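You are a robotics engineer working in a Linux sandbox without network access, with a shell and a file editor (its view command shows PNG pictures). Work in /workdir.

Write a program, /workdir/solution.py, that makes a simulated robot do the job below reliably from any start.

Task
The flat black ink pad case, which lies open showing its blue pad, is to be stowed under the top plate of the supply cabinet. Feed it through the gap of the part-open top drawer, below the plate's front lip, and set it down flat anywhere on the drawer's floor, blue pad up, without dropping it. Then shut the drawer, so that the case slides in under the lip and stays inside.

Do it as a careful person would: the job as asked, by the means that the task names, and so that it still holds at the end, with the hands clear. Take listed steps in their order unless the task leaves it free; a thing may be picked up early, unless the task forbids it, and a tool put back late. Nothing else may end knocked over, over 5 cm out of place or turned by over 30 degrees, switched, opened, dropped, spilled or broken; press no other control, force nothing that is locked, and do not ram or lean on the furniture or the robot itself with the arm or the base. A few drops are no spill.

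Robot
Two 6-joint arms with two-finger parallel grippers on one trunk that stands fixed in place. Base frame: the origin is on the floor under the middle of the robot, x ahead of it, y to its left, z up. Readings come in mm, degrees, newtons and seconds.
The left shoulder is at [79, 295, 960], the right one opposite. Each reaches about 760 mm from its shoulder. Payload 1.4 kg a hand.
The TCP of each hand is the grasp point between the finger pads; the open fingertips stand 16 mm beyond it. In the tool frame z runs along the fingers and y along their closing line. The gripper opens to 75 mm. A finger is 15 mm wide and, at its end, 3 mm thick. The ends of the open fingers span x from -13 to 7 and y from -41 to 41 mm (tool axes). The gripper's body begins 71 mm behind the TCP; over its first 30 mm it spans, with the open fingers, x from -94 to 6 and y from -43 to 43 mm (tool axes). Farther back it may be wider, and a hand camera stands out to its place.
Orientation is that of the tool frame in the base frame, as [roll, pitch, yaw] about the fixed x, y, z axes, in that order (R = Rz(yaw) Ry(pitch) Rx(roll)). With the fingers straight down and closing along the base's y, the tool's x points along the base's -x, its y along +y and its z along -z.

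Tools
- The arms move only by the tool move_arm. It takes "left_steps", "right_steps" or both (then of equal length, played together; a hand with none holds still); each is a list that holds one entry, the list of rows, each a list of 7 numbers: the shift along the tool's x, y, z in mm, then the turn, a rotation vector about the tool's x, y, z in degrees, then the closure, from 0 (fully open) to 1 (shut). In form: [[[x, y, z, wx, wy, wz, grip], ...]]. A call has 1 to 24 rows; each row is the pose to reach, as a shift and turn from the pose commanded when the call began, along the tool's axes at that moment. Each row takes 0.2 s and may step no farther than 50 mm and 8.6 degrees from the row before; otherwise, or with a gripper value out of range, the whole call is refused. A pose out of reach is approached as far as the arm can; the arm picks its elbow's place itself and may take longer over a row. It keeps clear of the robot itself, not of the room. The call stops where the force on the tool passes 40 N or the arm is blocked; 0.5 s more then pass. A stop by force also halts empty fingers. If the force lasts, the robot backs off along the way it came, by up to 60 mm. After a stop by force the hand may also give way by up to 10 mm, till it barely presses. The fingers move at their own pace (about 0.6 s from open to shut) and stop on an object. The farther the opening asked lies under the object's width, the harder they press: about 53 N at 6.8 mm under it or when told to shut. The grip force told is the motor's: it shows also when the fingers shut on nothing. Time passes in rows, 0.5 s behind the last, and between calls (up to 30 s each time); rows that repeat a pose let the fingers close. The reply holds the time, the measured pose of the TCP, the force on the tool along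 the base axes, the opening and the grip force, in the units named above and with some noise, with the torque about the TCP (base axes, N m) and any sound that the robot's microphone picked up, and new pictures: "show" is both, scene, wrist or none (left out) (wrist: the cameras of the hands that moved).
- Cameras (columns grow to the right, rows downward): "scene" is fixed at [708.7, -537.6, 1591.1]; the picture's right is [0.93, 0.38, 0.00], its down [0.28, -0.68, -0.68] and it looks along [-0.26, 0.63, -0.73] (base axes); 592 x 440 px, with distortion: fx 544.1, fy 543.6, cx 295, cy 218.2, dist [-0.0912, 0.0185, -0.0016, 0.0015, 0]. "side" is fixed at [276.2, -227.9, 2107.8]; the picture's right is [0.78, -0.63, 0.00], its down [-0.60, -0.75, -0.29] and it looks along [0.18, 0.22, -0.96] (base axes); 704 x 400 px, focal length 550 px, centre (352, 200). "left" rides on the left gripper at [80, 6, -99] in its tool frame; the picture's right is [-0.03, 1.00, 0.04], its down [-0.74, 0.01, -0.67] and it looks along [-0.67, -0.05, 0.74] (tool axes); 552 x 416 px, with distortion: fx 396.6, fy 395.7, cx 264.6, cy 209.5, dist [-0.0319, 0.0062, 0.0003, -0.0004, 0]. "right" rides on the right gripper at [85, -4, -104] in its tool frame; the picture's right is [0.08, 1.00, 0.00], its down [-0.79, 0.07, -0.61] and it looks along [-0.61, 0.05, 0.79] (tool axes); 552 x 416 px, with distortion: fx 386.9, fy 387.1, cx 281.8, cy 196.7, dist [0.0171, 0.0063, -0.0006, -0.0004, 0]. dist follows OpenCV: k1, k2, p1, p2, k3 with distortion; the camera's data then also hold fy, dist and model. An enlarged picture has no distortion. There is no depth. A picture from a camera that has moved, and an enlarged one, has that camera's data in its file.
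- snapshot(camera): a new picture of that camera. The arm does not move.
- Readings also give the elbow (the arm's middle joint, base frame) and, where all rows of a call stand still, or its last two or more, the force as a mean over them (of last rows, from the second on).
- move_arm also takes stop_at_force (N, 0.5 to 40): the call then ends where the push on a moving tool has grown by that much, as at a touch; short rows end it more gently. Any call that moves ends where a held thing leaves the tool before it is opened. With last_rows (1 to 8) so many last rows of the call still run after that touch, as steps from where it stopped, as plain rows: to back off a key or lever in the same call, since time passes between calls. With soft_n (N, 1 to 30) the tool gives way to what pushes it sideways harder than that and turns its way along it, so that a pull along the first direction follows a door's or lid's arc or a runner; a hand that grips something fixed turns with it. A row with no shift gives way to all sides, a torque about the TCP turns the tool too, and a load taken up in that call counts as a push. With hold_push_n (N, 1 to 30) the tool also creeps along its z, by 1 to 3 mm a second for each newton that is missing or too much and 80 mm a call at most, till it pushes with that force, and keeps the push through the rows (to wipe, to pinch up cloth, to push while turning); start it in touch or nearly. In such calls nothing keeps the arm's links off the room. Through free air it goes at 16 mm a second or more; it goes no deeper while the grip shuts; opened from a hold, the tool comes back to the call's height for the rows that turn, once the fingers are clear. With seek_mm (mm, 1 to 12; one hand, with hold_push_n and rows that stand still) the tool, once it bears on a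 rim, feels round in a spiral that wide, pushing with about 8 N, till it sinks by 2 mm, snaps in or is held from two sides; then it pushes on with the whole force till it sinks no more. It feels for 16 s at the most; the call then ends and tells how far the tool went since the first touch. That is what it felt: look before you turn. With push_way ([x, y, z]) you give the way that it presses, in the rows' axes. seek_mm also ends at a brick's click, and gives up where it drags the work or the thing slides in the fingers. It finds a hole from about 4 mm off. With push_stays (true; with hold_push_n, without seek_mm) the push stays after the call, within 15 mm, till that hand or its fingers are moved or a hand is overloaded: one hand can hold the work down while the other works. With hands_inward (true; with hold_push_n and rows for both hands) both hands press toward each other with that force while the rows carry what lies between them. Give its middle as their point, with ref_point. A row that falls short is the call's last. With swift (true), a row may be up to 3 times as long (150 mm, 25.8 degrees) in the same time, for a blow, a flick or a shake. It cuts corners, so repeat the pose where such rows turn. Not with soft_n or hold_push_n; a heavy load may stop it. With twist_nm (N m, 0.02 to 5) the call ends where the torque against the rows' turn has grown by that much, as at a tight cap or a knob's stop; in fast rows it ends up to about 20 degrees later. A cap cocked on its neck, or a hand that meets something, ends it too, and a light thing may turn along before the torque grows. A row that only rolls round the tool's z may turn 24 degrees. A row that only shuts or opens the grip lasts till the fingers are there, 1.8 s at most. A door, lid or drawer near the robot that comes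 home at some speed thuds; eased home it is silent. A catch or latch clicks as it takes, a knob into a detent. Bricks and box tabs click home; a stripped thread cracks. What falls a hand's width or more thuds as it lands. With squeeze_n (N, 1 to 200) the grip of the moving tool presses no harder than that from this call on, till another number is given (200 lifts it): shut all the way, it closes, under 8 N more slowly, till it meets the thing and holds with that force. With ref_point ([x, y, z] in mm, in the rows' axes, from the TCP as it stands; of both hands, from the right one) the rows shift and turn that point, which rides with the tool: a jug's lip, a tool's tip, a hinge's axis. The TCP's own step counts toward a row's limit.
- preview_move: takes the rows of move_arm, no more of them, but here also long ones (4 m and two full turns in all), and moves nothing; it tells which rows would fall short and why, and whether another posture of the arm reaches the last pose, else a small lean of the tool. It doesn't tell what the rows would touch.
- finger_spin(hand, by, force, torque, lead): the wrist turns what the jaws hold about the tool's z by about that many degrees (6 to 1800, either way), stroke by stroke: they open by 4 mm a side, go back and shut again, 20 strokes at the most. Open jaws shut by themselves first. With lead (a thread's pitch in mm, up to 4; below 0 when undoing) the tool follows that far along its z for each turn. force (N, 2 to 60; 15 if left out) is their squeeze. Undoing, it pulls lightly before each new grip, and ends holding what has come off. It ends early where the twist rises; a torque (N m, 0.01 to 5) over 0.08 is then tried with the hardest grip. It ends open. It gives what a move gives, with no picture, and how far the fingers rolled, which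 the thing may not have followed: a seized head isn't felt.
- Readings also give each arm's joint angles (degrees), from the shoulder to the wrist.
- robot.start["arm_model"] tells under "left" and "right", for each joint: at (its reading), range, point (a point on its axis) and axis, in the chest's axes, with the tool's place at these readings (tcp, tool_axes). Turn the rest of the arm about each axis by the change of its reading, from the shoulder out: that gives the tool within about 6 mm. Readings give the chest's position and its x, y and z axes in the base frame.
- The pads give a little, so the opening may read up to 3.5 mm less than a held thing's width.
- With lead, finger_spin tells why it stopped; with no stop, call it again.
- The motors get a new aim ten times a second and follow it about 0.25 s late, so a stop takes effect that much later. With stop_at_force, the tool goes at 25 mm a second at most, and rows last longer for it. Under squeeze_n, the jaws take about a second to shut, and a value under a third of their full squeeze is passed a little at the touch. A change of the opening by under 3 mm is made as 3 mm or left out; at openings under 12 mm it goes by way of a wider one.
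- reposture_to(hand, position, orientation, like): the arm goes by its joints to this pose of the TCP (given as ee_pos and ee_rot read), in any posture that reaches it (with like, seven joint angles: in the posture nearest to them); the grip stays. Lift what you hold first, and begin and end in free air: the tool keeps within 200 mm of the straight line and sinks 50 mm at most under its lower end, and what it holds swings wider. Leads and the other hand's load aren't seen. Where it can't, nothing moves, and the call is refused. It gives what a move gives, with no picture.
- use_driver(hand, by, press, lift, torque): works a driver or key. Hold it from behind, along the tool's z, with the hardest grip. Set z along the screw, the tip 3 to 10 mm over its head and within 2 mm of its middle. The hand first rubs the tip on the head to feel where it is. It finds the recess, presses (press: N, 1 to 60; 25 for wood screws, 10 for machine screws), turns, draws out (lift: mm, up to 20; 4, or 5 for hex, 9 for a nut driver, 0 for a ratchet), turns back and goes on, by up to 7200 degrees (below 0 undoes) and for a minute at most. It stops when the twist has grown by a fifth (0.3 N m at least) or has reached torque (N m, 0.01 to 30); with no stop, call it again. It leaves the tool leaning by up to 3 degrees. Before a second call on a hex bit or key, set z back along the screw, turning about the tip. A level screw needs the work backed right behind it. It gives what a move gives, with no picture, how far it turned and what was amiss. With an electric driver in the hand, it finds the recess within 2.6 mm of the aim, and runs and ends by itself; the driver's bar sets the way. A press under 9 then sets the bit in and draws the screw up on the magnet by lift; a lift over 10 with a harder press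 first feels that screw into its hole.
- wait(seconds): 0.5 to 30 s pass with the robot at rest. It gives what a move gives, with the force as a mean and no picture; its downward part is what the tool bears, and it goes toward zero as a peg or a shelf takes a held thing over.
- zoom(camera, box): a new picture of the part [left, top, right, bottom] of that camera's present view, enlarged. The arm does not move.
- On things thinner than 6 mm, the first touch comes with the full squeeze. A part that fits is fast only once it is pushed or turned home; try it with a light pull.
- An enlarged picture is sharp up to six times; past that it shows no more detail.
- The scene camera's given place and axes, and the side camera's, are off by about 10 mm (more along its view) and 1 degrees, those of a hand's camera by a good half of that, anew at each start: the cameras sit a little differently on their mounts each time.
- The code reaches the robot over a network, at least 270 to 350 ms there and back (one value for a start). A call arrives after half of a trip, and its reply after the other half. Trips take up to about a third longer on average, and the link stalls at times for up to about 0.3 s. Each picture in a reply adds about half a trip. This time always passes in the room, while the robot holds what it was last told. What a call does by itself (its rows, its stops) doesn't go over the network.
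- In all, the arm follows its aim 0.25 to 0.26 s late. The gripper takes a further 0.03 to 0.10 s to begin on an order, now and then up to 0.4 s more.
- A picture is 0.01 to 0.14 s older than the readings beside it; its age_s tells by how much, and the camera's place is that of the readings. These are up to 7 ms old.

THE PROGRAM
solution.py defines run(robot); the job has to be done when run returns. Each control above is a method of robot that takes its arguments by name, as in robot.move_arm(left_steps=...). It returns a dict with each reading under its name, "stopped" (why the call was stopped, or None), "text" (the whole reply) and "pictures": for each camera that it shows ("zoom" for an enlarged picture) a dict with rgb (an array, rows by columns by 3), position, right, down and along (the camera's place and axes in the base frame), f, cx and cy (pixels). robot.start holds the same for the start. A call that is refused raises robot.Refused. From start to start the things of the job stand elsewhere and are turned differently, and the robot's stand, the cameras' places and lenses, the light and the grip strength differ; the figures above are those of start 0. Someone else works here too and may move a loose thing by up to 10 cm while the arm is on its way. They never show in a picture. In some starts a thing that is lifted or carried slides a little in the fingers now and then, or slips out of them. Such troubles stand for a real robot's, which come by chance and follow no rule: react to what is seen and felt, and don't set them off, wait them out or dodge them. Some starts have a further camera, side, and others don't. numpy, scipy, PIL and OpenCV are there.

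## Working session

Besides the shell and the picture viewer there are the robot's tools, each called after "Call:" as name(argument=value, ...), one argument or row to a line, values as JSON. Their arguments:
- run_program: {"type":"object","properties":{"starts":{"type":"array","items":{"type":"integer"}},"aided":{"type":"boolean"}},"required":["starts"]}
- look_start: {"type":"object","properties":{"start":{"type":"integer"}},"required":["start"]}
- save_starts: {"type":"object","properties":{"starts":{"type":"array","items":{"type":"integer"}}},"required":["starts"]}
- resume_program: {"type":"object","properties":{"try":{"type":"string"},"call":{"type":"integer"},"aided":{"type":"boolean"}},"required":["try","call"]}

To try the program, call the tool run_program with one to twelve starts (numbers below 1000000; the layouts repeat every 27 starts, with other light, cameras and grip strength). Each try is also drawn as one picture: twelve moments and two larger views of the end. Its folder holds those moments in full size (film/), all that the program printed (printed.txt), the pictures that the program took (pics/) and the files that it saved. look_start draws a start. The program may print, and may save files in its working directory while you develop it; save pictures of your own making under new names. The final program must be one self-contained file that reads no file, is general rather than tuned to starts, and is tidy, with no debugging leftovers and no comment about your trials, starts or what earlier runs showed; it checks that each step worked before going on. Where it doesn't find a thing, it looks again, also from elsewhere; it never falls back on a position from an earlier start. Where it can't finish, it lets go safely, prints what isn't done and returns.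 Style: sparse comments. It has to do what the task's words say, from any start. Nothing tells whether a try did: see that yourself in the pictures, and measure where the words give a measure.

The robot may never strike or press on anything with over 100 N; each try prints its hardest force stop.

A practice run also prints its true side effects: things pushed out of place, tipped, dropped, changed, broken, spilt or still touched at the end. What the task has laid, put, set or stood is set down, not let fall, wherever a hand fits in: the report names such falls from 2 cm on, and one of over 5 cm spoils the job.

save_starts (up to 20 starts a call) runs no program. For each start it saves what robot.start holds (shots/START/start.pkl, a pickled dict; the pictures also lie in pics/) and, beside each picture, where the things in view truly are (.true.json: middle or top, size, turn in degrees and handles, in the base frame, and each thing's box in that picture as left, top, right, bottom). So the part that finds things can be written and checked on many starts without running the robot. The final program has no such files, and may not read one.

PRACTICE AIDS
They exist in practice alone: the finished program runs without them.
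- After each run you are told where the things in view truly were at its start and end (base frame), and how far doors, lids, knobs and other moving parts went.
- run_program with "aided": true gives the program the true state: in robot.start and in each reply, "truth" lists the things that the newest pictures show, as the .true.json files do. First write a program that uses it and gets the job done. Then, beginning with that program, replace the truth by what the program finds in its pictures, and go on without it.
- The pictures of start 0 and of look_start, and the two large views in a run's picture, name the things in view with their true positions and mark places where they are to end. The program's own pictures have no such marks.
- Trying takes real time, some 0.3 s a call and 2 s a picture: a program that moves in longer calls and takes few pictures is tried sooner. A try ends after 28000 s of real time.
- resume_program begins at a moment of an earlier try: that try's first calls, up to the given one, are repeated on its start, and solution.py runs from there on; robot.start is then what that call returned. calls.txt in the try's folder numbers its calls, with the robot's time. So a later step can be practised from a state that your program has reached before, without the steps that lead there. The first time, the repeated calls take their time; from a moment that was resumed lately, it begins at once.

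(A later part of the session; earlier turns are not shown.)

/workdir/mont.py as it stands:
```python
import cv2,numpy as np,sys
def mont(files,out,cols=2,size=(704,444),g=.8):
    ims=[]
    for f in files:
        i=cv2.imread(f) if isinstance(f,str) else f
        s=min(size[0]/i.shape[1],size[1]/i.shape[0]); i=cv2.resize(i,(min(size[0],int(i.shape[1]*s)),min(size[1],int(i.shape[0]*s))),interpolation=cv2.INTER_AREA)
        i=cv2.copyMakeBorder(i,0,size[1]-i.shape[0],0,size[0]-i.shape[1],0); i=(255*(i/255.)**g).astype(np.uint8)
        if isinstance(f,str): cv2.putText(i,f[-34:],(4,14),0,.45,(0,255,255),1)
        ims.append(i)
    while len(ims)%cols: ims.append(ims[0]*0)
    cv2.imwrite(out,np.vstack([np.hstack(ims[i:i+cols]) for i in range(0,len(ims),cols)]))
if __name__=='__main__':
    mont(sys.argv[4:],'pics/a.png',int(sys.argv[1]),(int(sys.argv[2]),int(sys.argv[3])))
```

```bash
cd /workdir/dev && cat p3_kin.py p4_arm.py p5_plan.py
```

```text
# ---------------------------------------------------------------- the arm's kinematics

UPPER, FORE, BEND, WRIST, SHOULDER = 264.0, 252.25, 13.77, 74.0, 20.0
TCP = np.array([44.0, 0.0, 166.3])        # from where the last two axes meet
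TIP = np.array([2.8, 0.0, 16.0])          # the fingertips' corner on the camera's side


def spin(axis, angle):
    c, s = np.cos(np.radians(angle)), np.sin(np.radians(angle))
    R = np.zeros(np.shape(angle) + (3, 3))
    i, j = (axis + 1) % 3, (axis + 2) % 3
    R[..., axis, axis], R[..., i, i], R[..., j, j], R[..., j, i], R[..., i, j] = 1, c, c, s, -s
    return pose(R)


def reading(reply, hand):
    return pose(rot('xyz', reply[hand + '_ee_rot']), reply[hand + '_ee_pos'])


def string(a, b, n, radius):
    return np.c_[np.linspace(a, b, n), np.full(n, radius)]


class Kinematics:
    """Joint angles here turn the same way on both arms, and the fifth is zero when straight."""

    def __init__(self, start, hand):
        model = start['arm_model'][hand]
        self.base = np.array(start['chest position']) + (*model['point'][0][:2], model['point'][1][2])
        low, high = np.array(model['range'], float)[[0, 1, 3, 4, 5, 6]].T
        if model['axis'][0][2] < 0:
            low[0], high[0] = -high[0], -low[0]
        self.low, self.high = low - (0, 0, 0, 0, 90, 0), high - (0, 0, 0, 0, 90, 0)
        self.camera = inv(reading(start, hand)) @ View(start['pictures'][hand]).T

    def frames(self, q):
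        """The frames of the six joints and of the tool."""
        q = np.moveaxis(np.asarray(q, float), -1, 0)
        steps = (pose(p=self.base) @ spin(2, q[0]), shift(SHOULDER) @ spin(1, q[1]),
                 shift(z=UPPER) @ spin(1, q[2] - BEND), shift(z=FORE) @ spin(1, q[3] + BEND),
                 shift(z=WRIST) @ spin(0, q[4]), spin(2, q[5]), pose(p=TCP))
        return list(itertools.accumulate(steps, np.matmul))

    def tool(self, q):
        return self.frames(q)[-1]

    def joints(self, T, offsets=np.zeros(6)):
        """Joint readings for tool poses, and the least room they leave to a limit (negative: out of reach)."""
        R = T[..., :3, :3]
        w = T[..., :3, 3] - R @ TCP - self.base
        q0 = np.degrees(np.arctan2(w[..., 1], w[..., 0]))
        R = spin(2, -q0)[..., :3, :3] @ R
        pitch = np.degrees(np.arctan2(R[..., 0, 2], R[..., 2, 2])) % 360
        q4 = np.degrees(np.arcsin(np.clip(-R[..., 1, 2], -1, 1)))
        q5 = np.degrees(np.arctan2(R[..., 1, 0], R[..., 1, 1]))
        out = np.hypot(w[..., 0], w[..., 1]) - SHOULDER - WRIST * np.sin(np.radians(pitch))
        up = w[..., 2] - WRIST * np.cos(np.radians(pitch))
        span = np.hypot(out, up)
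        elbow = np.arccos(np.clip((span ** 2 - UPPER ** 2 - FORE ** 2) / (2 * UPPER * FORE), -1, 1))
        q1 = np.degrees(np.arctan2(out, up) - np.arctan2(FORE * np.sin(elbow), UPPER + FORE * np.cos(elbow)))
        q2 = np.degrees(elbow) + BEND
        q = np.stack([q0, q1, q2, pitch - q1 - q2, q4, q5], -1) - offsets
        room = np.minimum(q - self.low, self.high - q).min(-1)
        return q, np.minimum(room, (UPPER + FORE - 3 - span) * 0.6)

    def hand_balls(self, width):
        """Balls (x, y, z, radius) in the tool frame that stand for the hand; the first four are the fingertips."""
        side = [(3, 2, 16), (-9, 2, 16), (3.5, 7.5, -11), (-32, 7.5, -11), (4, 16, -31), (-54, 16, -31),
                (4, 23.5, -49), (-45, 23.5, -49), (-72, 20, -40), (-90, 23.5, -49)]
        fingers = [(x, (y + width / 2) * m, z, 0.5) for x, y, z in side for m in (1, -1)]
        wide = max(43, width / 2 + 24)
        body = [(x, y * m, z, 0.5) for x in (6, -44, -94) for y, z in ((wide, -64), (43, -82), (43, -101))
                for m in (1, -1)]
        lens = apply(self.camera, (0, 0, -12))
        return np.vstack([fingers, body, string((-44, 0, -112), (-44, 0, -190), 4, 34), [(-80, 0, -110, 16)],
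                          string((5, 0, -112), lens, 6, 9)[:-1], [(*lens, 23)]])

    def balls(self, q, width):
        """Centres and radii of the balls for hand and arm."""
        F = self.frames(q)
        groups = ((F[6], self.hand_balls(width)),
                  (F[3], np.array([(-45, 0, 74, 36), (-72, 0, 74, 36), (-20, 0, 35, 38), (0, 0, 0, 42)])),
                  (F[2], string((0, 0, 0), (0, 0, 210), 6, 42)), (F[1], string((0, 0, 110), (0, 0, 215), 3, 44)))
        return (np.concatenate([apply(T, g[:, :3]) for T, g in groups], -2),
                np.concatenate([g[:, 3] for _, g in groups]))




# ---------------------------------------------------------------- the room and the arms in it

SURROUNDINGS = np.array([box(590, 900, -2000, 2000, -900, 1500), box(170, 600, -2000, -500, -900, 1500),
                         box(-34, 590, -300, 300, -900, -230)])       # wall, shelves, lower handles
CASE_BALLS = np.vstack([string((x, y0, z), (x, y1, z), 5, r) for x in (-50, -25, 0, 25, 50)
                        for y0, y1, z, r in ((-66, -7, 8, 8), (7, 68, 4, 5))])
OPEN, PINCH = 75.0, 26.0


def clearance(centres, radii, boxes):
    least = np.full(centres.shape[:-1], np.inf, np.float32)
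    centres = np.moveaxis(centres, -1, 0).astype(np.float32)
    for low, high in np.float32(boxes):
        gaps = [np.maximum(np.maximum(a - c, c - b), 0) for a, b, c in zip(low, high, centres)]
        least = np.minimum(least, sum(g * g for g in gaps))
    return (np.sqrt(least) - radii).min(-1)


def between(A, B, step=12):
    """Poses on the straight way from A (left out) to B."""
    way, turn = B[:3, 3] - A[:3, 3], turn_of(B[:3, :3] @ A[:3, :3].T)
    t = np.linspace(0, 1, 2 + int(max(norm(way), 3 * norm(turn)) / step))[1:, None]
    return pose(turned(t * turn) @ A[:3, :3], A[:3, 3] + t * way)


def laid(T, level):
    return flat(T[0, 3], T[1, 3], level, yaw_of(T))


def error_of(T):
    return np.r_[T[:3, 3], turn_of(T[:3, :3])]


class Room:
    """What is known of the cabinet. T is its pose in the base frame; all else is in its own frame."""

    def __init__(self, T, opening):
        self.T, self.opening = T, opening
        self.case = None
        self.clutter = {0: [], FLOOR: []}

    def solids(self, opening=None):
        drawer = DRAWER - (self.opening if opening is None else opening, 0, 0)
        return np.array([*CARCASS, *drawer, *SURROUNDINGS, *self.clutter[0], *self.clutter[FLOOR]])


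class Arm:
    """An arm in the cabinet's frame.

    The readings are off by joint offsets, and the cabinet's pose by the fixed camera's error; a Kalman
    filter learns both from the hand camera's pictures.
    """

    PRIOR = spreads(1.5, 2, 2.5, 3, 1.8, 2.2, 14, 14, 14, 0.7, 0.7, 1.2)

    def __init__(self, robot, hand, room):
        self.robot, self.hand, self.room = robot, hand, room
        self.kin = Kinematics(robot.start, hand)
        self.errors = np.zeros(12)
        self.cover = self.PRIOR
        self.q = self.kin.joints(reading(robot.start, hand))[0]
        self.calibration = 0
        self.held = None            # the case's pose in the tool frame
        self.note(robot.start)
        self.asked = OPEN

    def note(self, reply):
        q = self.kin.joints(reading(reply, self.hand))[0]
        travel = np.abs(q - self.q)
        self.cover = self.cover + spreads(0.25 * ramp(travel, 0, 4) + 0.008 * travel, [0.3] * 3, [0] * 3)
        self.q, self.width = q, reply[self.hand + '_width']
        self.force = self.room.T[:3, :3].T @ reply[self.hand + '_ft_force']

    def origin(self, errors=None):
        """The base frame."""
        return small((self.errors if errors is None else errors)[6:]) @ inv(self.room.T)

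    def tool(self, errors=None):
        errors = self.errors if errors is None else errors
        return self.origin(errors) @ self.kin.tool(self.q + errors[:6])

    def joints(self, T):
        return self.kin.joints(inv(self.origin()) @ T, self.errors[:6])

    def bearing(self, point):
        return np.degrees(np.arctan2(*(point - apply(self.origin(), self.kin.base))[1::-1]))

    def strain(self, T, width, held=None, solids=None, margin=12, skip=0):
        """A cost of tool poses that grows near joint limits and solids; `skip` leaves out fingertip balls."""
        q, room = self.joints(T)
        cost, fits = np.full(room.shape, np.inf), room > 0
        if fits.any():
            solids = self.room.solids() if solids is None else solids
            centres, radii = self.kin.balls(q[fits] + self.errors[:6], width)
            clear = clearance(apply(self.origin(), centres[:, skip:]), radii[skip:], solids)
            if held is not None:
                clear = np.minimum(clear, clearance(apply(T[fits] @ held, CASE_BALLS[:, :3]), CASE_BALLS[:, 3], solids))
            cost[fits] = np.where(clear > 2, np.exp(3 - 3 * clear / margin) + np.exp((5 - room[fits]) / 3), np.inf)
        return cost

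    # ------------------------------------------------------------ moving

    def send(self, rows, **options):
        rows = [[*map(float, row), 1 - self.asked / OPEN] for row in rows]
        reply = self.robot.move_arm(**{self.hand + '_steps': [rows]}, **options)
        self.note(reply)
        return reply

    def follow(self, path, pace=30):
        """Moves through tool poses, by at most `pace` mm in a row."""
        aims = np.array([self.kin.tool(self.q), *self.kin.tool(self.joints(np.array(path))[0])])
        aims = np.concatenate([aims[:1], *(between(A, B, 1) for A, B in zip(aims, aims[1:]))])
        steps = inv(aims[:-1]) @ aims[1:]
        due = np.cumsum(np.maximum(norm(steps[:, :3, 3], axis=1) / pace,
                                   norm(turn_of(steps[:, :3, :3]), axis=1) / min(7, pace / 3)))
        count = max(1, int(np.ceil(due[-1])))
        aims = aims[1:][np.searchsorted(due, np.arange(1, count + 1) / count * due[-1] - 1e-9)]
        last = self.kin.tool(self.q)
        for part in np.array_split(aims, -(-count // 24)):
            stopped = self.send([error_of(T) for T in inv(last) @ part])['stopped']
            last = part[-1]
            if self.held is not None and self.width < 0.8:
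                self.held = None
                raise Trouble('the case slipped out of the fingers')
            if stopped:
                raise Trouble(f'the arm was stopped ({stopped})')

    def settle(self, T, within=1.5, pace=10):
        """Goes straight to T and takes up what the joints' friction leaves."""
        for _ in range(4):
            miss = error_of(inv(self.tool()) @ T)
            if norm(miss[:3]) < within and norm(miss[3:]) < within * 0.6:
                return
            self.follow(between(self.tool(), T), pace)

    def travel(self, goal, margin=22, pace=30):
        """Goes to a pose by the best of several ways over the things."""
        start, solids, ways = self.tool(), self.room.solids(), []
        if self.held is None and self.room.case is not None:
            outline = apply(self.room.case, corners(box(-55, 55, -72, 72, 0, 16)))
            solids = np.array([*solids, (outline.min(0), outline.max(0))])
        for height in (-np.inf, 10, 40, 60, 85, 115, 150, 190):
            A, B = (shift(z=max(0, height - T[2, 3])) @ T for T in (start, goal))
            straight = between(A, B)
            ends = self.joints(np.array([A, B]))[0] + self.errors[:6]
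            count = max(len(straight), int(np.abs(ends[1] - ends[0]).max() / 4))
            swung = self.origin() @ self.kin.tool(np.linspace(*ends, count + 1)[1:])
            for middle in (straight, swung):
                path = np.concatenate([between(start, A), middle, between(B, goal)])
                cost = self.strain(path, self.width, self.held, solids, margin) + 0.4
                cost[:2] = np.minimum(cost[:2], 30)
                ways.append((cost.sum(), path))
        cost, path = min(ways, key=lambda way: way[0])
        if cost == np.inf:
            raise Trouble('there is no free way for the arm')
        self.follow(path, pace)

    def grip(self, width):
        self.asked = width
        self.send(np.zeros((4, 6)))

    def touch_down(self, force=3):
        """Sinks until the hand or its load bears on something."""
        down = [float(v) for v in -self.tool()[2, :3]]
        for _ in range(5):
            height = self.tool()[2, 3]
            self.send(np.zeros((4, 6)), hold_push_n=force, push_way=down)
            if height - self.tool()[2, 3] < 1.5:
                return

    # ------------------------------------------------------------ looking

    def picture(self):
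        reply = self.send(np.zeros((1, 6)), show='wrist')
        view = View(reply['pictures'][self.hand])
        if self.calibration < 0.8 and self.width > OPEN - 5:
            camera, quality = calibrate_camera(view, reading(reply, self.hand), self.width)
            if quality > max(self.calibration, 0.55):
                self.kin.camera, self.calibration = camera, quality
        view.T, view.spacing = self.tool() @ self.kin.camera, 6
        view.hide([apply(self.tool(), part) for part in hand_parts(self.width)], 2 if self.calibration else 12)
        return view

    def sensitivity(self, frame):
        """How the errors move a frame as the camera sees it."""
        def seen(errors):
            return inv(self.tool(errors)) @ frame
        return np.array([error_of(inv(seen(self.errors)) @ seen(self.errors + 0.01 * e)) / 0.01 for e in np.eye(12)]).T

    def learn(self, view, J, measured, noise):
        gain = self.cover @ J.T @ inv(J @ self.cover @ J.T + noise)
        self.errors = self.errors + gain @ measured
        self.cover = self.cover - gain @ J @ self.cover
        view.T = self.tool() @ self.kin.camera

    def spot_case(self, view, level):
        """The pose in the camera's frame of the case that lies at that level, which also tells that level's plane."""
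        colours, frame = CaseColours(view), inv(view.T) @ shift(z=level)
        J = self.sensitivity(shift(*self.tool()[:2, 3], level))
        doubt = np.sqrt(np.diag(J @ self.cover @ J.T))
        spread = np.array([6, 6, doubt[2] + 2, *[doubt[3:5].max() + 0.7] * 2, 4])
        guesses = colours.search(frame, np.linspace(-1.5, 1.5, 5) * spread[2], ((-300, -360), (450, 360)))
        known, options = self.room.case, []
        if not guesses:
            return None
        if known is not None and known[2, 3] == level:
            guesses[3:] = [inv(view.T) @ known]
        for guess in guesses:
            rough, score = colours.polish(guess, spread)
            fit = search_edges(view, [case_edges], lambda x: [rough @ small(x)], spreads(8, 8, 8, 3, 3, 3), 25, near=True)
            usual = known is not None and abs(wrap(yaw_of(view.T @ rough) - yaw_of(known))) < 45
            options.append((fit.merit + 60 * score + 30 * usual, rough @ small(fit.x), score, fit))
        _, T, score, fit = max(options, key=lambda option: option[0])
        self.log('case', round(score, 2), fit.matched, fit.seen, [round(o[0]) for o in options])
        if score < 0.3 or fit.share(0, 70) < 0.55:
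            return None
        expected = laid(view.T @ T, level)
        self.learn(view, self.sensitivity(expected)[2:5], error_of(inv(expected) @ view.T @ T)[2:5],
                   4 * fit.cover[2:5, 2:5] + spreads(1.5, 1, 1))
        return T

    def spot_held(self, view):
        """Measures how the case sits in the fingers."""
        pinch = shift(*apply(inv(self.held), TIP))
        T = inv(self.kin.camera) @ self.held @ pinch
        fit = search_edges(view, [case_edges], lambda x: [T @ small(x) @ inv(pinch)], spreads(4, 4, 2, 4, 4, 2), 30,
                           near=True)
        self.log('held', fit.matched, fit.seen, fit.x)
        if fit.share(0, 80) > 0.45:
            self.held = self.held @ pinch @ small(fit.x) @ inv(pinch)
        return inv(self.kin.camera) @ self.held

    def spot_cabinet(self, view, travel):
        """Learns the errors, and the drawer's opening, from the cabinet's edges."""
        frame, opening, J = inv(view.T), self.room.opening, self.sensitivity(np.eye(4))
        shapes, options = [carcass_edges(opening, 3), drawer_edges(opening, 3)], []

        def place(x):
            return [frame @ small(x), frame @ small(x) @ shift(-opening - x[6])]

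        for doubt, price in ((self.cover, 0), (self.cover + 0.5 * self.PRIOR, 15)):
            cover = spreads([0.5] * 3, [0.1] * 3, travel)
            cover[:6, :6] += J @ doubt @ J.T
            fit = search_edges(view, shapes, place, cover, 70, seeds=3)
            options.append((fit.merit - price, fit, doubt, cover))
        _, fit, doubt, cover = max(options, key=lambda option: option[0])
        self.log('cabinet', fit.matched, fit.seen, fit.x, round(fit.surprise, 1), 'RESET' * (doubt is not self.cover))
        if fit.share([0, 1], 50) < 0.6 or fit.surprise > 40:
            return False
        gain = doubt @ J.T @ inv(cover[:6, :6])
        self.errors = self.errors + gain @ fit.x[:6]
        self.cover = doubt - gain @ (cover - fit.cover)[:6, :6] @ gain.T
        self.room.opening += fit.x[6]
        view.T = self.tool() @ self.kin.camera
        return True

    def look(self, level=None, travel=3):
        """Takes a picture and learns from it. Returns it, whether the cabinet fitted, and the case at `level`."""
        view, case = self.picture(), None
        if self.held is not None:
            case = self.spot_held(view)
        elif level is not None:
            case = self.spot_case(view, level)
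        if case is not None:
            view.hide([apply(view.T @ case, corners(box(-55, 55, -72, 72, 0, 16)))], 3)
        fitted = self.spot_cabinet(view, travel)
        return view, fitted, None if case is None else view.T @ case

    def log(self, *a):
        pass


# ---------------------------------------------------------------- planning

def combos(*values):
    return [v.ravel() for v in np.meshgrid(*values, indexing='ij')]


def pointing(heading, lean, roll=0):
    """The tool leaning from straight down toward the heading, with the camera under it unless rolled."""
    return spin(2, heading) @ spin(1, 180 - np.asarray(lean)) @ spin(2, roll)


def pinches():
    """Tool poses in the case frame that pinch a wall of the lid, one finger inside it, and their costs."""
    walls = [(x, y, 90, price) for x in (-54, 54) for y, price in ((24, 0), (48, 0.8))]
    walls += [(x, 70.5, 0, price) for x, price in ((0, 0.8), (-28, 1.3), (28, 1.3))]
    options = [(shift(x, y, 2) @ pointing(heading + flip, lean) @ shift(*-TIP), price + ((lean - 18) / 30) ** 2)
               for x, y, heading, price in walls for flip in (0, 180) for lean in (3, 12, 21, 29, 36, 41, 50, 60)]
    return [np.array(column) for column in zip(*options)]


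PINCHES, PINCH_COSTS = pinches()


def best_spot(arm, held):
    """The tool pose that sets the case on the drawer's floor, with the hand in the gap, and its cost."""
    pinch = apply(inv(held), TIP)
    across = held[1, :2] * np.sign(held[1, :2] @ -pinch[:2])
    x, y, yaw = combos(np.linspace(75 - arm.room.opening, -46, 9), np.arange(-200, 201, 25), (-14, -7, 0, 7, 14))
    cases = shift(x, y, FLOOR) @ spin(2, yaw - np.degrees(np.arctan2(across[1], across[0]))) @ shift(*-pinch[:2])
    solids = np.array([b for b in arm.room.solids() if b[1, 2] != FLOOR])
    tools = cases @ inv(held)
    cost = arm.strain(tools, 14, held, solids, 14) + (yaw / 25) ** 2 + (y / 400) ** 2
    k = cost.argmin()
    return tools[k], cost[k] + arm.strain(tools[k:k + 1], 14, solids=DRAWER[4:5] - (300, 0, 0), skip=8)[0]


def way_in(arm, held, spot):
    """Tool poses from above the gap down to the spot, tipping the case under the lip as needed, and their cost."""
    tip = apply(spot, TIP)
    heights, xs, tilts = np.linspace(36 - tip[2], 20, 16), np.arange(-114, 19, 6), np.arange(0, 36, 5)
    z, x, tilt = combos(heights, xs, tilts)
    poses = (shift(*tip) @ shift(x, 0, z) @ spin(1, tilt) @ shift(*-tip) @ spot).reshape(len(heights), -1, 4, 4)
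    cost = arm.strain(poses, 2, held, margin=14) + (tilt.reshape(len(heights), -1) / 55) ** 2
    x, tilt = combos(xs, tilts)
    jump = ((x - x[:, None]) / 40) ** 2 + ((tilt - tilt[:, None]) / 25) ** 2
    jump[(np.abs(x - x[:, None]) > 18) | (np.abs(tilt - tilt[:, None]) > 5)] = np.inf
    total, choices = np.where((x == 0) & (tilt == 0), cost[-1], np.inf), []
    for level in cost[-2::-1]:
        choices.append((jump + total).argmin(1))
        total = level + (jump + total).min(1)
    states = [total.argmin()]
    for choice in choices[::-1]:
        states.append(choice[states[-1]])
    levels = np.arange(len(heights))
    return poses[levels, states], cost[levels, states].max() if total.min() < np.inf else np.inf


def pinch_costs(arm, cases):
    """The cost of each pinch, from 30 mm above it down, for each of these poses of the case."""
    tools = cases[:, None] @ PINCHES
    cost = arm.strain(tools, PINCH, skip=8)
    return cost + np.exp(np.minimum((2 - arm.joints(shift(z=30) @ tools)[1]) / 2, 9))


@dataclass
class Plan:
    """Take the case with this pinch; to the drawer, or first to a handier place on the plate."""
    cost: float
    arm: Arm
    pinch: np.ndarray
    stopover: np.ndarray = None


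def make_plan(arms, room):
    x, y, yaw = combos((65, 95, 125), np.arange(-220, 241, 46), np.arange(0, 360, 20))
    cases = np.concatenate([[room.case], shift(x, y) @ spin(2, yaw)])
    things = np.array([*SURROUNDINGS, *room.clutter[0]])
    free = clearance(apply(cases, CASE_BALLS[:, :3]), CASE_BALLS[:, 3], things) > 25
    free[0] = True
    cases = cases[free]
    detour = (2.5 + norm(cases[:, :2, 3] - room.case[:2, 3], axis=1) / 400 + (cases[:, 0, 3] < 80) * 0.2
              + np.abs(wrap(yaw_of(cases) - yaw_of(room.case))) / 200)
    takes = np.array([pinch_costs(arm, cases) + PINCH_COSTS for arm in arms])
    takes += np.array([0 if arm.calibration else 0.6 for arm in arms])[:, None, None]
    spots = {(a, k): best_spot(arms[a], inv(PINCHES[k])) for a, k in zip(*np.nonzero(takes.min(1) < 30))}
    stows = np.full((len(arms), len(PINCHES)), np.inf)
    for key, (_, cost) in spots.items():
        stows[key] = cost
    moves = takes + takes[:, :1] - 1.5 * PINCH_COSTS
    first = np.r_[0, (moves.min((0, 2)) + detour)[1:]]
    while True:
        total = first[:, None] + takes + stows[:, None]
        a, c, k = np.unravel_index(total.argmin(), total.shape)
        if total.min() > 60:
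            return None
        if (a, k) not in spots:
            break
        stows[a, k] += way_in(arms[a], inv(PINCHES[k]), spots.pop((a, k))[0])[1]
    if c:
        a, k = np.unravel_index(moves[:, c].argmin(), stows.shape)
    return Plan(total.min(), arms[a], PINCHES[k], cases[c] if c else None)


def viewpoint(arm, target, distance, heading=None):
    """A tool pose from which the hand camera sees the target beside the fingers."""
    bearing = arm.bearing(target)
    turn, lean, scale = combos(np.arange(-75, 76, 15), np.arange(0, 51, 8), (0.85, 1, 1.2, 1.45, 1.8))
    aim = arm.kin.camera[:3, 3] + (distance * scale)[:, None] * unit(np.array([-0.52, 0, 1]))
    poses = shift(*target) @ pointing(bearing + turn, lean) @ pose(p=-aim)
    cost = arm.strain(poses, OPEN, margin=35 if arm.calibration else 60)
    cost += (wrap(turn + (0 if heading is None else bearing - heading)) / 35) ** 2
    cost += ((lean - 12) / 20) ** 2 + (2 * (scale - 1)) ** 2
    if cost.min() == np.inf:
        raise Trouble('the hand camera cannot get a view')
    return poses[cost.argmin()]


def push_pose(arm):
    """The tool pose with the shut fingertips on the shut drawer's face, and the cost of pushing it there."""
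    y, z, heading, lean, roll = combos((-240, -190, -140, -70, 0, 70, 140, 190, 240), (-62, -100, -135),
                                       np.arange(-60, 61, 15), np.arange(35, 91, 11), np.arange(-90, 91, 30))
    tips = apply(pointing(heading, lean, roll), arm.kin.hand_balls(0)[:4, :3])
    lead = tips[np.arange(len(tips)), tips[..., 0].argmax(1)]
    poses = shift(FRONT, y, z) @ pose(p=-lead) @ pointing(heading, lean, roll)
    cost = (y / 300) ** 2 + 2 * (1 - poses[:, 0, 2]) + (roll / 150) ** 2
    cost[arm.joints(shift(25) @ poses)[1] < 0] = np.inf
    for opening in np.linspace(0, arm.room.opening + 30, 4):
        cost += arm.strain(shift(-opening) @ poses, 0, solids=arm.room.solids(opening), margin=15, skip=8) / 2
    return poses[cost.argmin()], cost.min()
```

```bash
cd /workdir/dev && cat p6_job.py dbg.py build.sh; ls /workdir/runs
```

```text
# ---------------------------------------------------------------- the job

HANDS = ('left', 'right')


class Job:
    def __init__(self, robot):
        self.robot = robot
        self.room = Room(shift(3000), 0)
        self.arms = [Arm(robot, hand, self.room) for hand in HANDS]
        self.arm = None
        self.sightings = {}

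    # ------------------------------------------------------------ getting the lie of things

    def fixed_view(self, name):
        view = View(self.robot.snapshot(camera=name)['pictures'][name])
        for arm in self.arms:
            centres, radii = arm.kin.balls(arm.q, arm.width)
            view.hide_balls(centres, radii + 16)
        return view

    def park(self, arm, outward=15):
        """Folds an arm up near its shoulder, high enough to clear the cabinet."""
        turn = outward * np.sign(arm.kin.base[1])
        arm.travel(arm.origin() @ shift(*arm.kin.base) @ spin(2, turn) @ shift(270, 0, 95) @ pointing(0, 35), 40, 45)

    def survey(self):
        """Finds the cabinet with the fixed cameras, moving the arms out of their way if need be."""
        for outward in (None, 10, 45, -10):
            if outward is not None:
                for arm in self.arms:
                    self.park(arm, outward)
            for name in ('scene', 'side'):
                if name in self.robot.start['pictures']:
                    others = [(s.T, s.opening) for s in self.sightings.values()]
                    sighting = find_cabinet(self.fixed_view(name), self.robot.start['chest position'][2] - 60, others)
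                    log(name, sighting.sure, round(sighting.merit), round(sighting.opening, 1))
                    if sighting.sure:
                        self.sightings[name] = sighting
            if self.sightings:
                best = max(self.sightings.values(), key=lambda s: s.merit)
                self.room.T, self.room.opening = laid(best.T, best.T[2, 3]), best.opening
                return
        raise Trouble('the cabinet was not found')

    def glance(self):
        """Looks for the case, and for what stands about, with the fixed cameras."""
        room, best = self.room, 0.45
        views = {name: self.fixed_view(name) for name in self.sightings}
        room.case = None
        for name, level in itertools.product(views, (0, FLOOR)):
            case, quality = find_case(views[name], self.sightings[name].T, level)
            if quality > best:
                room.case, best = laid(case, level), quality
        for name, level in itertools.product(views, (0, FLOOR)):
            if not room.clutter[level] and room.case is not None:
                room.clutter[level] = find_clutter(views[name], self.sightings[name].T, room.opening, level, room.case)

    def engage(self, arm):
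        """Makes this the working arm, and lets it learn its errors from a look into the drawer."""
        if arm is not self.arm:
            self.park(self.arms[arm is self.arms[0]])
            self.arm = arm
        if arm.calibration:
            return
        side = np.clip(arm.bearing(np.zeros(3)) * 2, -60, 60)
        for target, heading in (((-30, 0, -70), side), ((0, 0, -30), side / 2), ((60, 0, 0), side)):
            arm.asked = OPEN
            arm.travel(viewpoint(arm, np.array(target), 370, heading), 45, 45)
            view, fitted, _ = arm.look(travel=5)
            if fitted:
                self.room.clutter[FLOOR] += find_clutter(view, np.eye(4), self.room.opening, FLOOR, self.room.case)
            if fitted and arm.calibration:
                return
        raise Trouble('the hand camera does not make out the cabinet')

    def locate(self):
        """Finds the case with the hand camera: where it is thought to be, or else anywhere on plate or floor."""
        room = self.room
        if room.case is None:
            self.glance()
        places = [(90, 150, 0), (90, -120, 0), (-50, 0, FLOOR), (220, 100, 0), (-50, 150, FLOOR), (-50, -150, FLOOR)]
        if room.case is not None:
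            places.insert(0, room.case[:3, 3])
        self.engage(self.arm or min(self.arms, key=lambda arm: norm(apply(arm.origin(), arm.kin.base) - places[0])))
        for place in places:
            self.arm.asked = OPEN
            self.arm.travel(viewpoint(self.arm, np.array(place), 320 if place[2] else 250), pace=40)
            view, fitted, case = self.arm.look(place[2])
            if case is not None:
                room.case = laid(case, place[2])
                return
        raise Trouble('the case was not found')

    # ------------------------------------------------------------ handling the case

    def pick(self, pinch):
        arm, room = self.arm, self.room
        arm.asked = PINCH
        arm.travel(shift(z=30) @ room.case @ pinch)
        for _ in range(3):
            before, case = room.case @ pinch, arm.look(0)[2]
            room.case = None if case is None else laid(case, 0)
            if case is None or norm((room.case @ pinch - before)[:3, 3]) > 25:
                raise Trouble('the case is no longer where it was')
            if norm((room.case @ pinch - arm.tool())[:2, 3]) < 6:
                break
            arm.settle(shift(z=30) @ room.case @ pinch, 3)
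        arm.settle(shift(z=10) @ room.case @ pinch)
        arm.touch_down()
        log('touch', apply(inv(room.case) @ arm.tool(), TIP) - apply(pinch, TIP), arm.force)
        arm.grip(0)
        log('grip', arm.width, apply(inv(room.case) @ arm.tool(), TIP) - apply(pinch, TIP), arm.force)
        if not 0.8 < arm.width < 5:
            raise Trouble('the fingers missed the rim of the lid')
        arm.held, room.case = inv(pinch), None
        arm.follow([shift(z=18) @ arm.tool()], 8)
        arm.look()

    def set_down(self, spot):
        arm = self.arm
        arm.settle(shift(z=8) @ spot, 2.5)
        arm.touch_down()
        case = arm.tool() @ arm.held
        log('down', error_of(inv(spot @ arm.held) @ case), arm.force)
        self.room.case = laid(case, 0 if case[2, 3] > FLOOR / 2 else FLOOR)
        arm.held = None
        arm.grip(14)
        arm.follow([shift(z=25) @ arm.tool()], 8)

    def feed(self):
        """Takes the case through the gap and sets it on the drawer's floor."""
        arm = self.arm
        for _ in range(2):
            spot, cost = best_spot(arm, arm.held)
            way, narrowness = way_in(arm, arm.held, spot)
            log('spot', apply(spot, TIP), round(cost, 2), round(narrowness, 2), tilt_of(way @ arm.held).max())
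            if cost + narrowness > 30:
                raise Trouble('the case, held like this, does not fit through the gap')
            arm.travel(way[0], 15, 20)
            cases, spot = way @ arm.held, spot @ arm.held
            arm.look()
        for part in np.split(cases, (4, 8)):
            arm.settle(part[0] @ inv(arm.held), 2.5)
            arm.follow(part[1:] @ inv(arm.held), 10)
            arm.look()
        self.set_down(spot @ inv(arm.held))

    def stow(self):
        for _ in range(10):
            try:
                self.locate()
                if self.room.case[2, 3] == FLOOR:
                    return
                plan = make_plan(self.arms, self.room)
                if plan is None:
                    break
                log('plan', plan.arm.hand, round(plan.cost, 1), apply(plan.pinch, TIP), round(180 - tilt_of(plan.pinch)), plan.stopover is not None)
                if plan.arm is not self.arm:
                    self.engage(plan.arm)
                    continue
                self.pick(plan.pinch)
                if plan.stopover is None:
                    self.feed()
                else:
                    self.arm.travel(shift(z=18) @ plan.stopover @ inv(self.arm.held), 12, 20)
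                    self.arm.look()
                    self.set_down(plan.stopover @ inv(self.arm.held))
            except Trouble as trouble:
                print('Trying again:', trouble)
                if self.arm is None or self.arm.held is not None:
                    raise
        raise Trouble('the case could not be put into the drawer')

    # ------------------------------------------------------------ the drawer

    def shut(self):
        arm, room = self.arm, self.room
        room.case = None
        home, cost = push_pose(arm)
        log('push', round(cost, 1), apply(home, TIP), home[:3, 2])
        if cost == np.inf:
            raise Trouble('the drawer is out of reach')
        arm.asked = 0
        arm.travel(shift(-room.opening - 30) @ home)
        for stop in (room.opening - 25, room.opening / 2, 25):
            arm.follow(between(arm.tool(), shift(-stop) @ home), 8)
            log(round(stop), (arm.tool() - home)[:3, 3], arm.force)
        for _ in range(14):
            before = arm.tool()[0, 3]
            arm.follow([shift(5) @ arm.tool()], 1.5)
            log((arm.tool() - home)[:3, 3], arm.force)
            if arm.force[0] < -28:
                break
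        room.opening = 0
        arm.follow(between(arm.tool(), shift(-110) @ home))
        arm.look(travel=10)
        log('opening', room.opening)
        self.park(arm)


def run(robot):
    job = Job(robot)
    try:
        job.survey()
        job.stow()
        job.shut()
    except (Trouble, robot.Refused) as trouble:
        print('Not done:', trouble)


import pickle, traceback
np.set_printoptions(suppress=True, precision=1, linewidth=200)
LOG = open('log.txt', 'w')
def log(*a):
    print(*[round(float(v), 2) if isinstance(v, (float, np.floating)) else v for v in a], file=LOG, flush=True)
Arm.log = lambda self, *a: log('  ', *a)
_look, _run, _n = Arm.look, run, [0]
def _dbg_look(self, *a, **k):
    state = dict(q=self.q, errors=self.errors, cover=self.cover, held=self.held, camera=self.kin.camera, cal=self.calibration, T=self.room.T, opening=self.room.opening, case=self.room.case, hand=self.hand, a=a, k=k, clutter=self.room.clutter)
    state = pickle.loads(pickle.dumps(state))
    log('look', _n[0], 'call', _calls[0] + 1)
    v, ok, K = out = _look(self, *a, **k)
    state['reply'] = _last[0]
    pickle.dump(state, open(f'look{_n[0]:02d}.pkl', 'wb'))
    im = v.rgb[..., ::-1].copy(); o = self.room.opening
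    for sh, T, col in ((carcass_edges(o), inv(v.T), (0, 255, 0)), (drawer_edges(o), inv(v.T) @ shift(-o), (0, 255, 255))) + (((case_edges, inv(v.T) @ K, (0, 0, 255)),) if K is not None else ()):
        L = apply(T, sh(inv(T)[:3, 3])[0])
        for q in v.pixels(L[L[:, 2] > 20]): cv2.circle(im, tuple((q + .5).astype(int).tolist()), 1, col, -1)
    cv2.imwrite(f'look{_n[0]:02d}.jpg', im); _n[0] += 1
    return out
Arm.look = _dbg_look
_last, _calls = [None], [0]
class _Spy:
    def __init__(s, r): s.r = r; s.start = r.start; s.Refused = r.Refused
    def __getattr__(s, n):
        def f(**k):
            o = getattr(s.r, n)(**k); _last[0] = o; _calls[0] += 1
            extra = [l for l in o['text'].splitlines() if not l.startswith(('time', 'left_', 'right_', 'chest', 'Pictures', 'picture'))]
            if n == 'move_arm' and (o['stopped'] or any(w in o['text'] for w in ('ound', 'reach', 'short', 'thud'))): log('!!', _calls[0], o['stopped'], ' | '.join(extra)[:250])
            return o
        return f
def run(robot):
    pickle.dump(robot.start, open('start.pkl', 'wb'))
    try: _run(_Spy(robot))
    except Exception: log(traceback.format_exc()); raise
    log('end time', _last[0]['time'], 'calls', _calls[0])
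cd /workdir/dev; cat p[0-6]_*.py dbg.py > ../solution.py
003_start17
003_start19
007_start39
008_start19
009_start19
010_start5
011_start3
011_start5
012_start30
012_start32
013_start16
013_start22
013_start4
013_start8
014_start16
014_start22
014_start4
014_start8
015_start0
016_start0
017_start0
```

```bash
cd /workdir && cat runs/017_start0/log.txt; cat dev/t_plan.py dev/util.py; cat tab.py; ls runs/017_start0
```

```text
scene True 330 185.9
side True 297 186.2
look 0 call 7
   cabinet [168 117] [170 131] [10.7 20.3 -6.3  3.2  0.8  2.6 -1.1] 2.3 
look 1 call 9
   case 1.62 [113] [118] [204, 139, 26, 205]
   cabinet [109  32] [111  32] [ 1.9  1.  -0.3  0.1  0.   0.1 -0. ] 0.3 
plan left 0.8 [-54.  24.   2.] 36 False
look 2 call 11
   case 1.32 [125] [127] [195, 133, 195]
   cabinet [60 78] [60 85] [ 0.1 -1.1  0.1  0.1 -0.   0.1 -0.7] 0.2 
touch [ 1.8 -3.1  3.2] [ 3.9 -5.3  2. ]
grip 1.9 [ 1.9 -4.1  3.6] [ 3.5 -4.3  2.7]
look 3 call 20
   held [100] [103] [-0.7  2.3 -2.7  1.9  0.7 -0.2]
   cabinet [54 91] [56 96] [-1.4 -0.1  0.3 -0.  -0.  -0.  -0.4] 1.2 
spot [ -69.5   25.  -132.7] 0.08 0.34 10.0
look 4 call 22
   held [101] [104] [-0.1 -0.4 -0.3  0.  -0.2 -0.1]
   cabinet [ 0 39] [ 0 48] [-2.2 -0.9 -1.1  0.1  0.  -0.2  0.7] 0.4 
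spot [ -69.8   25.  -132.4] 0.08 0.34 10.0
look 5 call 24
   held [101] [104] [ 0.1 -0.3 -0.1  0.  -0.1  0.1]
   cabinet [ 0 49] [ 0 49] [-0.7  0.2 -2.1  0.2  0.  -0.   0.6] 0.6 
look 6 call 26
   held [100] [103] [ 0.  -0.3 -0.1 -0.  -0.1  0. ]
   cabinet [31 39] [32 52] [ 0.4 -2.1  2.7 -0.4 -0.2 -0.  -0.5] 0.8 
look 7 call 29
   held [100] [103] [-0.  -0.4 -0.   0.1  0.  -0. ]
   cabinet [90 73] [92 88] [ 2.   0.3 -0.6 -0.  -0.2  0.3  1.3] 1.3 
look 8 call 33
   held [82] [102] [-0.1 -0.3 -0.1  0.  -0.  -0.1]
   cabinet [0 0] [0 0] [0. 0. 0. 0. 0. 0. 0.] 0.0 
down [ 1.9 -5.4  3.3 -1.5 -0.5 -0.1] [-0.9  0.   4.1]
look 9 call 41
   case 1.47 [95] [95] [182, 109, 45, 185]
   cabinet [139  85] [139  87] [ 2.4 -0.1  1.5 -0.  -0.3  0.1  1. ] 0.7 
push 0.5 [ 10.   -1.7 -61.8] [ 0.9 -0.5  0. ]
162 [-179.8   -3.8   -0.3] [-4.3 -1.8 -1.4]
93 [-96.3  -3.9  -2.7] [-3.3 -0.9 -1.9]
25 [-29.2  -1.4  -2.3] [-4.2  1.  -0.1]
[-26.1  -0.9  -2.3] [-4.9  1.2  0.1]
[-21.5  -0.4  -2.2] [-4.7  1.   0. ]
[-16.2   0.2  -2.2] [-5.1  1.5  1.5]
[ 3.5  8.9 -1.2] [-3.1  2.5  1.8]
[ 3.7  8.9 -1.3] [-4.7  5.   2.1]
[ 4.1  9.  -1.5] [-7.5  7.1  2.1]
[ 4.6  8.2 -1.9] [-9.5 10.9  4.7]
[ 4.6  7.6 -1.6] [-10.5   8.5   4.3]
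[ 5.3  5.8 -2.2] [-12.8   9.9   4.5]
[ 5.7  3.5 -2.6] [-12.4   8.6   3.8]
[ 6.3  1.4 -3.3] [-14.3  12.4   6. ]
[ 6.9 -0.8 -3.7] [-15.6  11.8   5.2]
[ 7.4 -3.6 -4.5] [-16.9  11.    4.1]
[ 7.9 -5.8 -4.8] [-18.4  13.2   4.6]
look 10 call 61
   cabinet [146  82] [151  82] [ 2.4 -1.  -0.4  0.1 -0.  -0.3  1.1] 0.4 
opening 1.12
end time 128.7 calls 62
import os;os.environ['OMP_NUM_THREADS']=os.environ['OPENBLAS_NUM_THREADS']='1'
from util import *
exec(parts(0,1,2,3,4,5))
import time,multiprocessing as mp
cv2.setNumThreads(1)
R={r[:2]:r for r in pickle.load(open('cab.pkl','rb'))}
class Rb: pass
def setup(s):
    rb=Rb();rb.start=d=load(s);Tr=truth(s);M,o=true_cab(Tr);M=M@shift(26,0,101.3);room=Room(M,o);room.case=laid(inv(M)@true_case(Tr),0)
    v=View(d['pictures']['scene']);r=R[s,'scene']
    for lv in(0,FLOOR): room.clutter[lv]=find_clutter(v,r[8],r[9],lv,room.case)
    if 'roll of clear tape' in Tr:
        c=apply(inv(M),np.array(Tr['roll of clear tape']['centre']));room.clutter[FLOOR]+=[box(c[0]-54,c[0]+54,c[1]-54,c[1]+54,FLOOR,FLOOR+39)]
    return room,[Arm(rb,h,room) for h in('left','right')]
def one(s):
    room,arms=setup(s);t=time.time();p=make_plan(arms,room);t=time.time()-t
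    d=min(norm(apply(a.origin(),a.kin.base)[:2]-room.case[:2,3]) for a in arms)
    out=f'{s} yaw{yaw_of(room.T):.0f} o{room.opening:.0f} d{d:.0f} t{t:.0f} '
    if p is None: return 99,out+'NONE'
    tip=apply(p.pinch,TIP);out+=f'c{p.cost:.1f} {p.arm.hand[0]} {tip[0]:.0f},{tip[1]:.0f} L{180-tilt_of(p.pinch):.0f} '
    if p.stopover is not None: return p.cost,out+f'STOP {p.stopover[:2,3]}'
    sp,c=best_spot(p.arm,inv(p.pinch));w,c2=way_in(p.arm,inv(p.pinch),sp)
    return p.cost,out+f'{apply(sp,TIP)[:2].round()} {c:.1f} {c2:.1f} tilt{tilt_of(w@inv(p.pinch)).max():.0f}'
if __name__=='__main__':
    O=mp.Pool(2).map(one,eval(sys.argv[1]),1);th=float(sys.argv[2])
    for c,o in O:
        if c>th:print(o)
    print(np.percentile([c for c,o in O],[25,50,75,90]),sum('STOP' in o for c,o in O))
import sys; sys.path.insert(0,'/workdir')
import pickle,numpy as np,cv2,json,glob
from tab import truth
from mont import mont
from scipy.spatial.transform import Rotation as Ro
np.set_printoptions(suppress=True,precision=1,linewidth=170)
def load(s): return pickle.load(open(f'/workdir/shots/{s}/start.pkl','rb'))
def true_cab(T):
    D=T['top supply cabinet drawer'];a=np.array(D['axis']);n=-a/np.linalg.norm(a)
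    M=np.eye(4);M[:3,0]=n;M[:3,1]=[-n[1],n[0],0];M[:3,3]=np.array(D['handles'][0])+n*D['now'];return M,D['now']
def true_case(T):
    p=T['ink pad'];M=np.eye(4);M[:3,:3]=Ro.from_euler('z',p['yaw'],degrees=True).as_matrix();M[:3,3]=np.array(p['centre'])-[0,0,8];return M
def prj(p,X):
    R=np.array([p['right'],p['down'],p['along']]);c=(X-p['position'])@R.T;x=c[...,0]/c[...,2];y=c[...,1]/c[...,2]
    k=p.get('dist',np.zeros(5));r=x*x+y*y;g=1+k[0]*r+k[1]*r*r
    return np.stack([p['f']*(x*g+2*k[2]*x*y+k[3]*(r+2*x*x))+p['cx'],p.get('fy',p['f'])*(y*g+k[2]*(r+2*y*y)+2*k[3]*x*y)+p['cy']],-1)
def parts(*n):
    fs=sorted(glob.glob('/workdir/dev/p[0-9]_*.py'));return ''.join(open(f).read() for f in fs if not n or int(f.split('/p')[-1][0]) in n)
def overlay(v,shapes,poses,sc=1):
    im=cv2.resize(v.rgb[...,::-1],None,fx=sc,fy=sc);h=cv2.resize(v.hidden,None,fx=sc,fy=sc)>0;im[h]=im[h]*.8+np.array([0,0,50])
    for sh,T,col in zip(shapes,poses,((0,255,0),(0,255,255),(0,0,255),(255,0,255))):
        p=sh(np.linalg.inv(T)[:3,3])[0];L=p@T[:3,:3].T+T[:3,3];uv=v.pixels(L[L[:,2]>20])
        for q in uv: cv2.circle(im,tuple(((q+.5)*sc).astype(int)),1,col,-1)
    return im
import json,pickle,glob,sys,os
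import numpy as np
def truth(s):
    T={}
    for f in glob.glob(f'/workdir/shots/{s}/pics/*.true.json'):
        for t in json.load(open(f))['things']: T[t['name']]=t
    return T
if __name__=='__main__':
  for s in sorted(map(int,os.listdir('shots'))):
    T=truth(s); d=pickle.load(open(f'shots/{s}/start.pkl','rb'))
    p=T['ink pad']; i=T.get('top supply cabinet drawer inside',{}); D=T['top supply cabinet drawer']
    a=np.array(D['axis']);a/=np.linalg.norm(a); n=-a; l=np.array([-n[1],n[0],0]); h=np.array(D['handles'][0]); o=h+n*D['now']
    loc=lambda q:[int((np.array(q)-o)@n),int((np.array(q)-o)@l),int(q[2]-o[2])]
    yaw=np.degrees(np.arctan2(n[1],n[0]))
    print(s,'pad',p['centre'],p['size'],p['yaw'],loc(p['centre']),'| cab',int(yaw),'h',D['handles'][0],D['now'],'in',loc(i['top']) if i else None,i.get('size'), [ (k[:8],loc(v['centre'])) for k,v in T.items() if k not in('ink pad','top supply cabinet drawer inside','top supply cabinet drawer')], len(d['pictures']),d['left_ee_pos'],d['right_ee_pos'])
calls.txt
film
film.png
log.txt
look00.jpg
look00.pkl
look01.jpg
look01.pkl
look02.jpg
look02.pkl
look03.jpg
look03.pkl
look04.jpg
look04.pkl
look05.jpg
look05.pkl
look06.jpg
look06.pkl
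look07.jpg
look07.pkl
look08.jpg
look08.pkl
look09.jpg
look09.pkl
look10.jpg
look10.pkl
pics
printed.txt
solution.py
start.pkl
```

Call:
run_program(
  starts=[1,2,3,4,5,6],
)

```text
start 1: the program ran to its end; ended at 140 s after 64 calls; force stops 0; side effects: none; picture: runs/018_start1/film.png
truly, at the start (base frame, mm): ink pad middle [519.0, 310.0, 902.0], turned -49.0 degrees; top supply cabinet drawer middle [650.0, 66.0, 775.0], slid to 211.3 (shut 0.0, open 475.0); roll of clear tape middle [558.0, 210.0, 769.0], turned 88.0 degrees
truly, at the end (base frame, mm): ink pad middle [766.0, 184.0, 765.0], turned -138.0 degrees; top supply cabinet drawer middle [791.0, 223.0, 775.0], slid to -0.0 (shut 0.0, open 475.0); rubber stamp middle [696.0, 346.0, 933.0], turned 48.0 degrees
truly, parts that move: top supply cabinet drawer slides from 0 (shut) to 475 (open) mm: 211.3 at the start, -0 to 211.3 on the way, -0 at the end; second supply cabinet drawer slides from 0 (shut) to 475 (open) mm: 0 at the start, 0 to 0 on the way, 0 at the end; third supply cabinet drawer slides from 0 (shut) to 475 (open) mm: 0 at the start, 0 to 0 on the way, 0 at the end
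Trying again: the case is no longer where it was

start 2: the program ran to its end; ended at 141 s after 69 calls; force stops 0; side effects: none; picture: runs/018_start2/film.png
truly, at the start (base frame, mm): ink pad middle [566.0, 49.0, 907.0], turned 112.0 degrees; top supply cabinet drawer inside top [629.0, 0.0, 761.0], turned -46.0 degrees; top supply cabinet drawer middle [581.0, -46.0, 780.0], slid to 200.8 (shut 0.0, open 475.0)
truly, at the end (base frame, mm): ink pad middle [752.0, 6.0, 769.0], turned 45.0 degrees; top supply cabinet drawer middle [725.0, 94.0, 780.0], slid to 0.2 (shut 0.0, open 475.0)
truly, parts that move: top supply cabinet drawer slides from 0 (shut) to 475 (open) mm: 200.8 at the start, 0 to 200.8 on the way, 0.2 at the end; second supply cabinet drawer slides from 0 (shut) to 475 (open) mm: 0 at the start, 0 to 0 on the way, 0 at the end; third supply cabinet drawer slides from 0 (shut) to 475 (open) mm: 0 at the start, 0 to 0 on the way, 0 at the end
Trying again: the case is no longer where it was

start 3: the program ran to its end; ended at 139 s after 67 calls; force stops 0; side effects: none; picture: runs/018_start3/film.png
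truly, at the start (base frame, mm): ink pad middle [481.0, 175.0, 914.0], turned 86.0 degrees; top supply cabinet drawer inside top [628.0, 14.0, 768.0], turned -47.0 degrees; top supply cabinet drawer middle [580.0, -31.0, 787.0], slid to 198.8 (shut 0.0, open 475.0); roll of clear tape middle [502.0, 122.0, 780.0], turned 83.0 degrees
truly, at the end (base frame, mm): ink pad middle [726.0, 63.0, 776.0], turned 44.0 degrees; top supply cabinet drawer middle [726.0, 104.0, 787.0], slid to -0.0 (shut 0.0, open 475.0); rubber stamp middle [694.0, 179.0, 945.0], turned 43.0 degrees; roll of clear tape middle [650.0, 259.0, 780.0], turned 83.0 degrees
truly, parts that move: top supply cabinet drawer slides from 0 (shut) to 475 (open) mm: 198.8 at the start, 0 to 198.8 on the way, -0 at the end; second supply cabinet drawer slides from 0 (shut) to 475 (open) mm: 0 at the start, 0 to 0 on the way, 0 at the end; third supply cabinet drawer slides from 0 (shut) to 475 (open) mm: 0 at the start, 0 to 0 on the way, 0 at the end
Trying again: the case is no longer where it was

start 4: the program ran to its end; ended at 137 s after 69 calls; force stops 0; side effects: none; picture: runs/018_start4/film.png
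truly, at the start (base frame, mm): ink pad middle [595.0, 298.0, 898.0], turned 71.0 degrees; top supply cabinet drawer inside top [746.0, 241.0, 752.0], turned -41.0 degrees; top supply cabinet drawer middle [702.0, 191.0, 771.0], slid to 168.5 (shut 0.0, open 475.0)
truly, at the end (base frame, mm): ink pad middle [779.0, 277.0, 760.0], turned 48.0 degrees; top supply cabinet drawer middle [813.0, 317.0, 771.0], slid to -0.0 (shut 0.0, open 475.0)
truly, parts that move: top supply cabinet drawer slides from 0 (shut) to 475 (open) mm: 168.5 at the start, 0 to 168.5 on the way, -0 at the end; second supply cabinet drawer slides from 0 (shut) to 475 (open) mm: 0 at the start, 0 to 0 on the way, 0 at the end; notebook cover turns from 0 (shut) to 185 (open) degrees: -0 at the start, -0 to -0 on the way, -0 at the end; third supply cabinet drawer slides from 0 (shut) to 475 (open) mm: 0 at the start, 0 to 0 on the way, 0 at the end
Trying again: the case is no longer where it was

start 5: the program ran to its end; ended at 76 s after 39 calls; force stops 0; side effects: none; picture: runs/018_start5/film.png
truly, at the start (base frame, mm): ink pad middle [476.0, 168.0, 902.0], turned -93.0 degrees; top supply cabinet drawer inside top [632.0, -20.0, 756.0], turned -49.0 degrees; top supply cabinet drawer middle [582.0, -63.0, 775.0], slid to 194.8 (shut 0.0, open 475.0); roll of clear tape middle [510.0, 92.0, 768.0], turned 81.0 degrees
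truly, at the end (base frame, mm): ink pad middle [478.0, 183.0, 902.0], turned -103.0 degrees; top supply cabinet drawer inside top [665.0, 8.0, 756.0], turned -49.0 degrees; top supply cabinet drawer middle [615.0, -35.0, 775.0], slid to 151.4 (shut 0.0, open 475.0); roll of clear tape middle [542.0, 120.0, 768.0], turned 81.0 degrees; rubber stamp middle [700.0, 140.0, 933.0], turned 41.0 degrees
truly, parts that move: top supply cabinet drawer slides from 0 (shut) to 475 (open) mm: 194.8 at the start, 151.4 to 194.8 on the way, 151.4 at the end; second supply cabinet drawer slides from 0 (shut) to 475 (open) mm: 0 at the start, 0 to 0 on the way, 0 at the end

start 6: the program ran to its end; ended at 178 s after 89 calls; force stops 0; side effects: none; picture: runs/018_start6/film.png
truly, at the start (base frame, mm): ink pad middle [520.0, 312.0, 905.0], turned -20.0 degrees; top supply cabinet drawer inside top [670.0, 158.0, 760.0], turned -42.0 degrees; top supply cabinet drawer middle [625.0, 109.0, 778.0], slid to 211.5 (shut 0.0, open 475.0); roll of clear tape middle [533.0, 253.0, 772.0], turned 88.0 degrees
truly, at the end (base frame, mm): ink pad middle [756.0, 224.0, 768.0], turned -133.0 degrees; top supply cabinet drawer middle [766.0, 266.0, 778.0], slid to -0.0 (shut 0.0, open 475.0); rubber stamp middle [717.0, 347.0, 936.0], turned 48.0 degrees
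truly, parts that move: top supply cabinet drawer slides from 0 (shut) to 475 (open) mm: 211.5 at the start, -0 to 211.5 on the way, -0 at the end; second supply cabinet drawer slides from 0 (shut) to 475 (open) mm: 0 at the start, 0 to 0 on the way, 0 at the end; third supply cabinet drawer slides from 0 (shut) to 475 (open) mm: 0 at the start, 0 to 0 on the way, 0 at the end
Trying again: the case is no longer where it was
```

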